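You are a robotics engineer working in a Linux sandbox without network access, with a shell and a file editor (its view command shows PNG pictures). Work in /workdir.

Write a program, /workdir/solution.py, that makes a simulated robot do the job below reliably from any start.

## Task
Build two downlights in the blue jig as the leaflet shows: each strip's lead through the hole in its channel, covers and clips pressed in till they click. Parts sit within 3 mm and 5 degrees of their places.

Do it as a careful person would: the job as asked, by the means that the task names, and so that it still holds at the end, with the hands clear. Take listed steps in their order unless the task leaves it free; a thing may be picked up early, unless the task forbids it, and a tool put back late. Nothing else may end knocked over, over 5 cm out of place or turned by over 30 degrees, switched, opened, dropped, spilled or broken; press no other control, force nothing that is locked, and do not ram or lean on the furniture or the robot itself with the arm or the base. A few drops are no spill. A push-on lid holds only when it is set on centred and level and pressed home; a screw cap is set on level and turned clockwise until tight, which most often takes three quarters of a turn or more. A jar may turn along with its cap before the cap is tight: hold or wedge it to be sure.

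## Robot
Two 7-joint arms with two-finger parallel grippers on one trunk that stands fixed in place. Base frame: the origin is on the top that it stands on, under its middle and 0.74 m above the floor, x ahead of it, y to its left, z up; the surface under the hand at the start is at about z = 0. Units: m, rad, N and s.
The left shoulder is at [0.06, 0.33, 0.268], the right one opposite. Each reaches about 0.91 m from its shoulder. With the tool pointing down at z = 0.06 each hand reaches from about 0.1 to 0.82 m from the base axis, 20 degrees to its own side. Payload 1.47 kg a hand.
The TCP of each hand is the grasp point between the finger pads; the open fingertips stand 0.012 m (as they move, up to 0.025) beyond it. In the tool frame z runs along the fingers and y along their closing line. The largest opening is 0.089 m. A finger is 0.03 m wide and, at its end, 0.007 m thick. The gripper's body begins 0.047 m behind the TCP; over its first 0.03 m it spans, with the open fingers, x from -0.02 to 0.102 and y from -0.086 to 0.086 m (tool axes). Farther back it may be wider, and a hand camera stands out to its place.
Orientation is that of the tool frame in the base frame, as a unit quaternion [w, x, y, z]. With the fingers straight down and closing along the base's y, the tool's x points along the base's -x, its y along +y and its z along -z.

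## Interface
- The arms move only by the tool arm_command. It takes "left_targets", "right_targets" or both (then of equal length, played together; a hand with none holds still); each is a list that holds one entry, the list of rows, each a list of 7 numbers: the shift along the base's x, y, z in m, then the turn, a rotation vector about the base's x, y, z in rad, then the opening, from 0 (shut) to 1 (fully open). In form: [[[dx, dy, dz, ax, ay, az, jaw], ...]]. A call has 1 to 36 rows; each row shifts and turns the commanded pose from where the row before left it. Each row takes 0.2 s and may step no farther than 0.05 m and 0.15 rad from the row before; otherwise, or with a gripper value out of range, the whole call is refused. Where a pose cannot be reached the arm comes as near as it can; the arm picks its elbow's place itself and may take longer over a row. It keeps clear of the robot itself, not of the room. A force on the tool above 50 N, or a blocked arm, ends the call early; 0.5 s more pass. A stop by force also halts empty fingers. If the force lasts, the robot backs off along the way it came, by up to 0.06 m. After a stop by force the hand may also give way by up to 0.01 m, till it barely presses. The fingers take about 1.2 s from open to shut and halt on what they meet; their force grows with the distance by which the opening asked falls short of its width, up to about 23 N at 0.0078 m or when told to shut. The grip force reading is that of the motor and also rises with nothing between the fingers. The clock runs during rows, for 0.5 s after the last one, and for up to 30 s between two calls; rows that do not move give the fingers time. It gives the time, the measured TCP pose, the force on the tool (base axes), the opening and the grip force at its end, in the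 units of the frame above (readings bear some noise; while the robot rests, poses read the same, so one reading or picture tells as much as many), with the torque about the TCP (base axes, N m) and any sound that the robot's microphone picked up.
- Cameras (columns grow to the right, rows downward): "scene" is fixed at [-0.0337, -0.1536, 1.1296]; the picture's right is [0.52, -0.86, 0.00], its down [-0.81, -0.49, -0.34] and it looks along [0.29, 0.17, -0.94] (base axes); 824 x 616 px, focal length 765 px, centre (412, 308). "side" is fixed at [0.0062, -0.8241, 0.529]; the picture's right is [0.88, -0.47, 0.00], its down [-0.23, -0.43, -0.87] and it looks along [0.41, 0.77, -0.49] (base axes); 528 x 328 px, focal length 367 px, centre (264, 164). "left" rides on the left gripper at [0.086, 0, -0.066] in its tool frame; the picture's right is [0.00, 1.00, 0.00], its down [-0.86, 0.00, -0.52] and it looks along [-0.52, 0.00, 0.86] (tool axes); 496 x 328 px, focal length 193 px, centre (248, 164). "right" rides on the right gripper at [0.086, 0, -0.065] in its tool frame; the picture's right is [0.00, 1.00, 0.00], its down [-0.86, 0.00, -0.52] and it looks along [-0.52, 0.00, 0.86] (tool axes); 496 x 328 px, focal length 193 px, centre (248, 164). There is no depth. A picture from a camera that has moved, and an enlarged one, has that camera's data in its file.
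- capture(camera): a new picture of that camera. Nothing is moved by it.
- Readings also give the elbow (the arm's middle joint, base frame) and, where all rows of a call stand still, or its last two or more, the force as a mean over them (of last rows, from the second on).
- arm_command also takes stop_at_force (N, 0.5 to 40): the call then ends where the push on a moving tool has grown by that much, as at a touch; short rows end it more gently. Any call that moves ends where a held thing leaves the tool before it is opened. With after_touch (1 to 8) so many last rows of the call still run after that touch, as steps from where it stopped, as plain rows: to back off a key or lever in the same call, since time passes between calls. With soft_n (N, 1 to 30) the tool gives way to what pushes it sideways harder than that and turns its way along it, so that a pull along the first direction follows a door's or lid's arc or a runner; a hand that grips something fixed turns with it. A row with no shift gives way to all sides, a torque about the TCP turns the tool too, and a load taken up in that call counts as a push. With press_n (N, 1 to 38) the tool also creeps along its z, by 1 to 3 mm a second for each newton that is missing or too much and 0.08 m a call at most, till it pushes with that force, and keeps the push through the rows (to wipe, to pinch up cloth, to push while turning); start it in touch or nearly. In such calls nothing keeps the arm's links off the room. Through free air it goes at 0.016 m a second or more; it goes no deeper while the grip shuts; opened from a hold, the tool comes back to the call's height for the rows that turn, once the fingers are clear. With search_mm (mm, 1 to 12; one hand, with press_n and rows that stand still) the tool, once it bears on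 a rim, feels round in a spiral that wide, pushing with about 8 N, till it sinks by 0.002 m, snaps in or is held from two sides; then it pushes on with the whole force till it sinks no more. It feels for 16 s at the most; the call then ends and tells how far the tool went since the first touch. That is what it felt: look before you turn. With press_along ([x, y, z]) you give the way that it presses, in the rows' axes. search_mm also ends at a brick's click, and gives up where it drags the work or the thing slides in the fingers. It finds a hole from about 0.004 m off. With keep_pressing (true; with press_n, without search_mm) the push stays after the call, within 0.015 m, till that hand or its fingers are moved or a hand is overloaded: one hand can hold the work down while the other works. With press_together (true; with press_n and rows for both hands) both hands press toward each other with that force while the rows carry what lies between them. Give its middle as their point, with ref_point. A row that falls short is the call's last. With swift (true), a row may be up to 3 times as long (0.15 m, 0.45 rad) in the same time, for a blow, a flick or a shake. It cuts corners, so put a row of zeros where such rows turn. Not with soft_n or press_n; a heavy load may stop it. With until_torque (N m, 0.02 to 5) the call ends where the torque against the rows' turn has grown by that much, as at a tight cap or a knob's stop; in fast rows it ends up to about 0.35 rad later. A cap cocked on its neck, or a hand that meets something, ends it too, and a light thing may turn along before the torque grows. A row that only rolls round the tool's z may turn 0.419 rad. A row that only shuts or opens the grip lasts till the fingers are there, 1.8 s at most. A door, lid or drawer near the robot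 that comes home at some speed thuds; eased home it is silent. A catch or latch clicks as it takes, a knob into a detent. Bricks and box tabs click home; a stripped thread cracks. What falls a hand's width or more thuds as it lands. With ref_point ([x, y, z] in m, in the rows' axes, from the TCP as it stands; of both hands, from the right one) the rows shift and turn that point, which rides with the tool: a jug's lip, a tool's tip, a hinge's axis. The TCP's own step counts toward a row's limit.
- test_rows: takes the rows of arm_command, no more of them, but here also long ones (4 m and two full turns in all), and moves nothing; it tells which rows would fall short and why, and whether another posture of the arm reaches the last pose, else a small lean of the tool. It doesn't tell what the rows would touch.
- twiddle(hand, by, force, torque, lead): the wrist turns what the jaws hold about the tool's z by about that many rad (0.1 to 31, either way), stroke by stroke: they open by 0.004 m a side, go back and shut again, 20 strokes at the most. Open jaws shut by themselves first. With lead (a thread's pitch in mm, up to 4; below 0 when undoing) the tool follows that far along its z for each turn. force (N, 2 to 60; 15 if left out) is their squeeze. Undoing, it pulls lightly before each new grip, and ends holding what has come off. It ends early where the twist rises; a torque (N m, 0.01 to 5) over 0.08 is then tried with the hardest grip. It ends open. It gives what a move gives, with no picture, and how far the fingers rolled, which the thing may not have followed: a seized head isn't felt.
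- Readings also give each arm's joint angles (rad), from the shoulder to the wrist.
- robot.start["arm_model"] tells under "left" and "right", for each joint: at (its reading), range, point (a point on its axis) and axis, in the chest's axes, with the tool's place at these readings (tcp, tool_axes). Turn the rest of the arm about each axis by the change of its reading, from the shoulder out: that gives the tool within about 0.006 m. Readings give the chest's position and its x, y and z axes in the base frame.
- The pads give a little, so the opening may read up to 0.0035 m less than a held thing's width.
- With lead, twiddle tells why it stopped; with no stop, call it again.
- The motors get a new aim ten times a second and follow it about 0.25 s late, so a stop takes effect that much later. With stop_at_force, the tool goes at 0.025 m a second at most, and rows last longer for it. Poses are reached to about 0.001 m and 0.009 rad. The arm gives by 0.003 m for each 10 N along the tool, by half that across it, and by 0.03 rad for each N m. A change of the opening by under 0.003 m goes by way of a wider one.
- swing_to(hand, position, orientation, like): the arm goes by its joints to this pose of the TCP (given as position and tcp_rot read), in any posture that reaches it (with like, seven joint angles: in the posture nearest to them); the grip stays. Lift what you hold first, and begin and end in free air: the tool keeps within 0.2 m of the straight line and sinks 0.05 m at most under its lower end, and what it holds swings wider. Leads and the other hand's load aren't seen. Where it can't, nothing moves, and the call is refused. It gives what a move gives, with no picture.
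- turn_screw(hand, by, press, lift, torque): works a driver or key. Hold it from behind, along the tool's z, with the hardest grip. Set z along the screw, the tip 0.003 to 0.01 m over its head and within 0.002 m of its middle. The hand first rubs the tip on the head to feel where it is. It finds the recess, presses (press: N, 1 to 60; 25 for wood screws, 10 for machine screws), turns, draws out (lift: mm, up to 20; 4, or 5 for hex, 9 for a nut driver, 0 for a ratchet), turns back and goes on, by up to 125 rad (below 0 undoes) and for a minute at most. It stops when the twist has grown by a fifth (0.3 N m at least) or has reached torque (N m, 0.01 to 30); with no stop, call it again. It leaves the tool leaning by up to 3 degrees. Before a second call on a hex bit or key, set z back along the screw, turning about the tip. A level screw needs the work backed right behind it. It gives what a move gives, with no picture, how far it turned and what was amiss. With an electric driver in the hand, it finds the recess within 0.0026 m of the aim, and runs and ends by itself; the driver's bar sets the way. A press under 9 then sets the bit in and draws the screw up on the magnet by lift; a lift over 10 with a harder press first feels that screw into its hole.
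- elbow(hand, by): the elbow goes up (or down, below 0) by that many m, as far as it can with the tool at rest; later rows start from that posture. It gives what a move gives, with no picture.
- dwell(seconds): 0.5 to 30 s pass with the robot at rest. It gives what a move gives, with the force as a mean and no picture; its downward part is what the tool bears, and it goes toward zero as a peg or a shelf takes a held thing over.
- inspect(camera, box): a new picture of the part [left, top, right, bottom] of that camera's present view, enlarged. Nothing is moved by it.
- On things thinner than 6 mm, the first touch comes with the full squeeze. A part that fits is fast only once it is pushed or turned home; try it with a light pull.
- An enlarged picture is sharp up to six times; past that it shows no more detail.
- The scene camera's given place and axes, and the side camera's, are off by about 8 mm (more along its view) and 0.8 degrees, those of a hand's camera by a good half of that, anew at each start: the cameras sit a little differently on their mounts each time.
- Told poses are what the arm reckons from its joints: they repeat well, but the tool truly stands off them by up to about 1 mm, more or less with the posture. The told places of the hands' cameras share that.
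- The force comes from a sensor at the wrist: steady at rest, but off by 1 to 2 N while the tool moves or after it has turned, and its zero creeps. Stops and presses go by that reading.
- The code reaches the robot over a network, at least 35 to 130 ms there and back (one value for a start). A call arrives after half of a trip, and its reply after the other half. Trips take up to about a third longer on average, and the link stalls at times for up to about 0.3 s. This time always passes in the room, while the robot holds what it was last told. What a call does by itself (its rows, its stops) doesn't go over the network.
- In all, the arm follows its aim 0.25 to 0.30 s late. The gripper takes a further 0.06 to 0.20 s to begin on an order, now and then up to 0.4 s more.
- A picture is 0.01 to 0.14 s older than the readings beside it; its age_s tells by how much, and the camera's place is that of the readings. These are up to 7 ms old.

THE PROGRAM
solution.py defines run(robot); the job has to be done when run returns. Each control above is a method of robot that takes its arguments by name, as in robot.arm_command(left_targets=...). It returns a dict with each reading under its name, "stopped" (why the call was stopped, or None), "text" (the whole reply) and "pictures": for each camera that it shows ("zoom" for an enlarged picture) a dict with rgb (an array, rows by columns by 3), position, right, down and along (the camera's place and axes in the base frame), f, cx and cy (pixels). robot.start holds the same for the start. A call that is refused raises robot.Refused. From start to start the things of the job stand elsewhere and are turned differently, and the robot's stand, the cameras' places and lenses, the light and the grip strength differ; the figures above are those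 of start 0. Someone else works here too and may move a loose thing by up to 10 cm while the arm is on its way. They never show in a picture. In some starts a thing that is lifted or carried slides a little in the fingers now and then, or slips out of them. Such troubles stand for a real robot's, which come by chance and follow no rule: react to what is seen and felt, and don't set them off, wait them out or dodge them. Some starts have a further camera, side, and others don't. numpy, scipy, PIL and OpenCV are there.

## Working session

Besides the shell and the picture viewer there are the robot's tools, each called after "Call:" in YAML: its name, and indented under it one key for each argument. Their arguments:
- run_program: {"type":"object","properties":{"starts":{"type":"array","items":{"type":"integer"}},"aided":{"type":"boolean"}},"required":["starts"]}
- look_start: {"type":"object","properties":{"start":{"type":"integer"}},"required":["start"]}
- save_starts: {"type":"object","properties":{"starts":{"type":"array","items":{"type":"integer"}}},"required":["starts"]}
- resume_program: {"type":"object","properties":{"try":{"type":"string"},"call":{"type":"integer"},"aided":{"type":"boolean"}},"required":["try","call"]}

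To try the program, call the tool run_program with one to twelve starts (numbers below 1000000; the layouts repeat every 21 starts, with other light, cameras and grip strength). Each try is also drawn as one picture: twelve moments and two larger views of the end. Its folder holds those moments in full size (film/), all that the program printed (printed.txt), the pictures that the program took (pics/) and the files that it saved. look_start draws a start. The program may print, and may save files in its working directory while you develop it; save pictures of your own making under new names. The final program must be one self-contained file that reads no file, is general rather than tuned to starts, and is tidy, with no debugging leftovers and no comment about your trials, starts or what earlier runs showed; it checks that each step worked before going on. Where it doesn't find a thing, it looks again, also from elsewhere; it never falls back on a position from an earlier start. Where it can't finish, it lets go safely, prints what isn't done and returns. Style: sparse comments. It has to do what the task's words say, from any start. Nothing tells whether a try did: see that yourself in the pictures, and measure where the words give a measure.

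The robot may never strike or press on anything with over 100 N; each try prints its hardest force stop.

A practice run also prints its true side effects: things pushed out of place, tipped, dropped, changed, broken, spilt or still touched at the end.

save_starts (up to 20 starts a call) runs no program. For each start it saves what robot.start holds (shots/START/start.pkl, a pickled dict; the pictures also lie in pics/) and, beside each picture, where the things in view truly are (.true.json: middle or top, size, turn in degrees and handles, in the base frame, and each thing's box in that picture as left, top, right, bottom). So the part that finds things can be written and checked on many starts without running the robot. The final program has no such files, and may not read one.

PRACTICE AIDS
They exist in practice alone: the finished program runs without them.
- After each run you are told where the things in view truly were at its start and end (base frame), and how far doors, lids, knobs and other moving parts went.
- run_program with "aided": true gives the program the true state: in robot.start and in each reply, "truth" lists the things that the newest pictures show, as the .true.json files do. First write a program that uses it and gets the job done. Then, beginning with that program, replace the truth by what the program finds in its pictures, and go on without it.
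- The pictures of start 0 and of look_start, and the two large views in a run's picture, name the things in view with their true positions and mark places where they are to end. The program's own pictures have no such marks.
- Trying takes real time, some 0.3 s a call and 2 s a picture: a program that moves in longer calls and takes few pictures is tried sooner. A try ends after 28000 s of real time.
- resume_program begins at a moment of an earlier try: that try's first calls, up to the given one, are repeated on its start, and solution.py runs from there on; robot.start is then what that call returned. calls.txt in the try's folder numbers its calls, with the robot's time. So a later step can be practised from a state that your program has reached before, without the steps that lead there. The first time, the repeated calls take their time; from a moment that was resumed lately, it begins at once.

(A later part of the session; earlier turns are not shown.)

View /workdir/v/ends2.png

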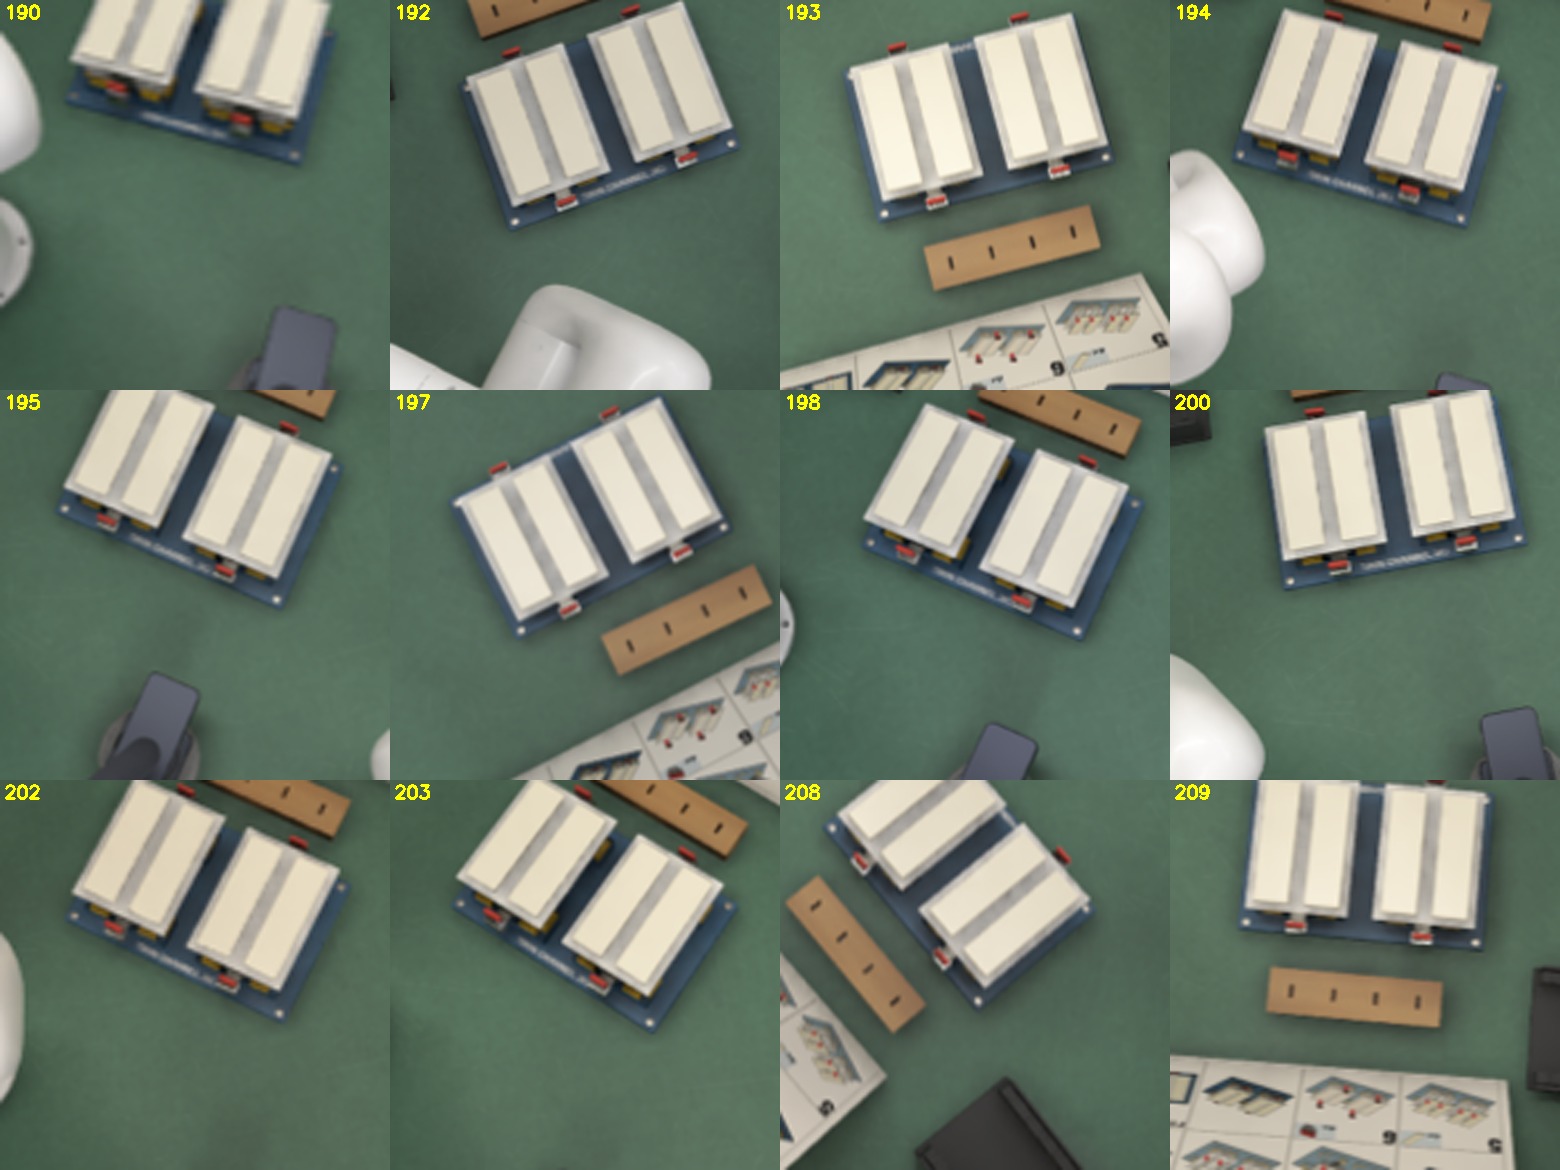

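View /workdir/v/r193b.png

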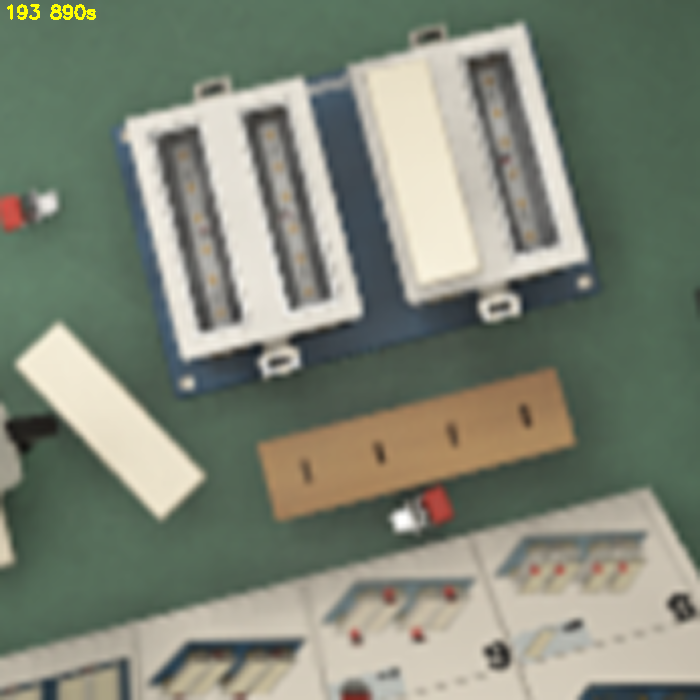

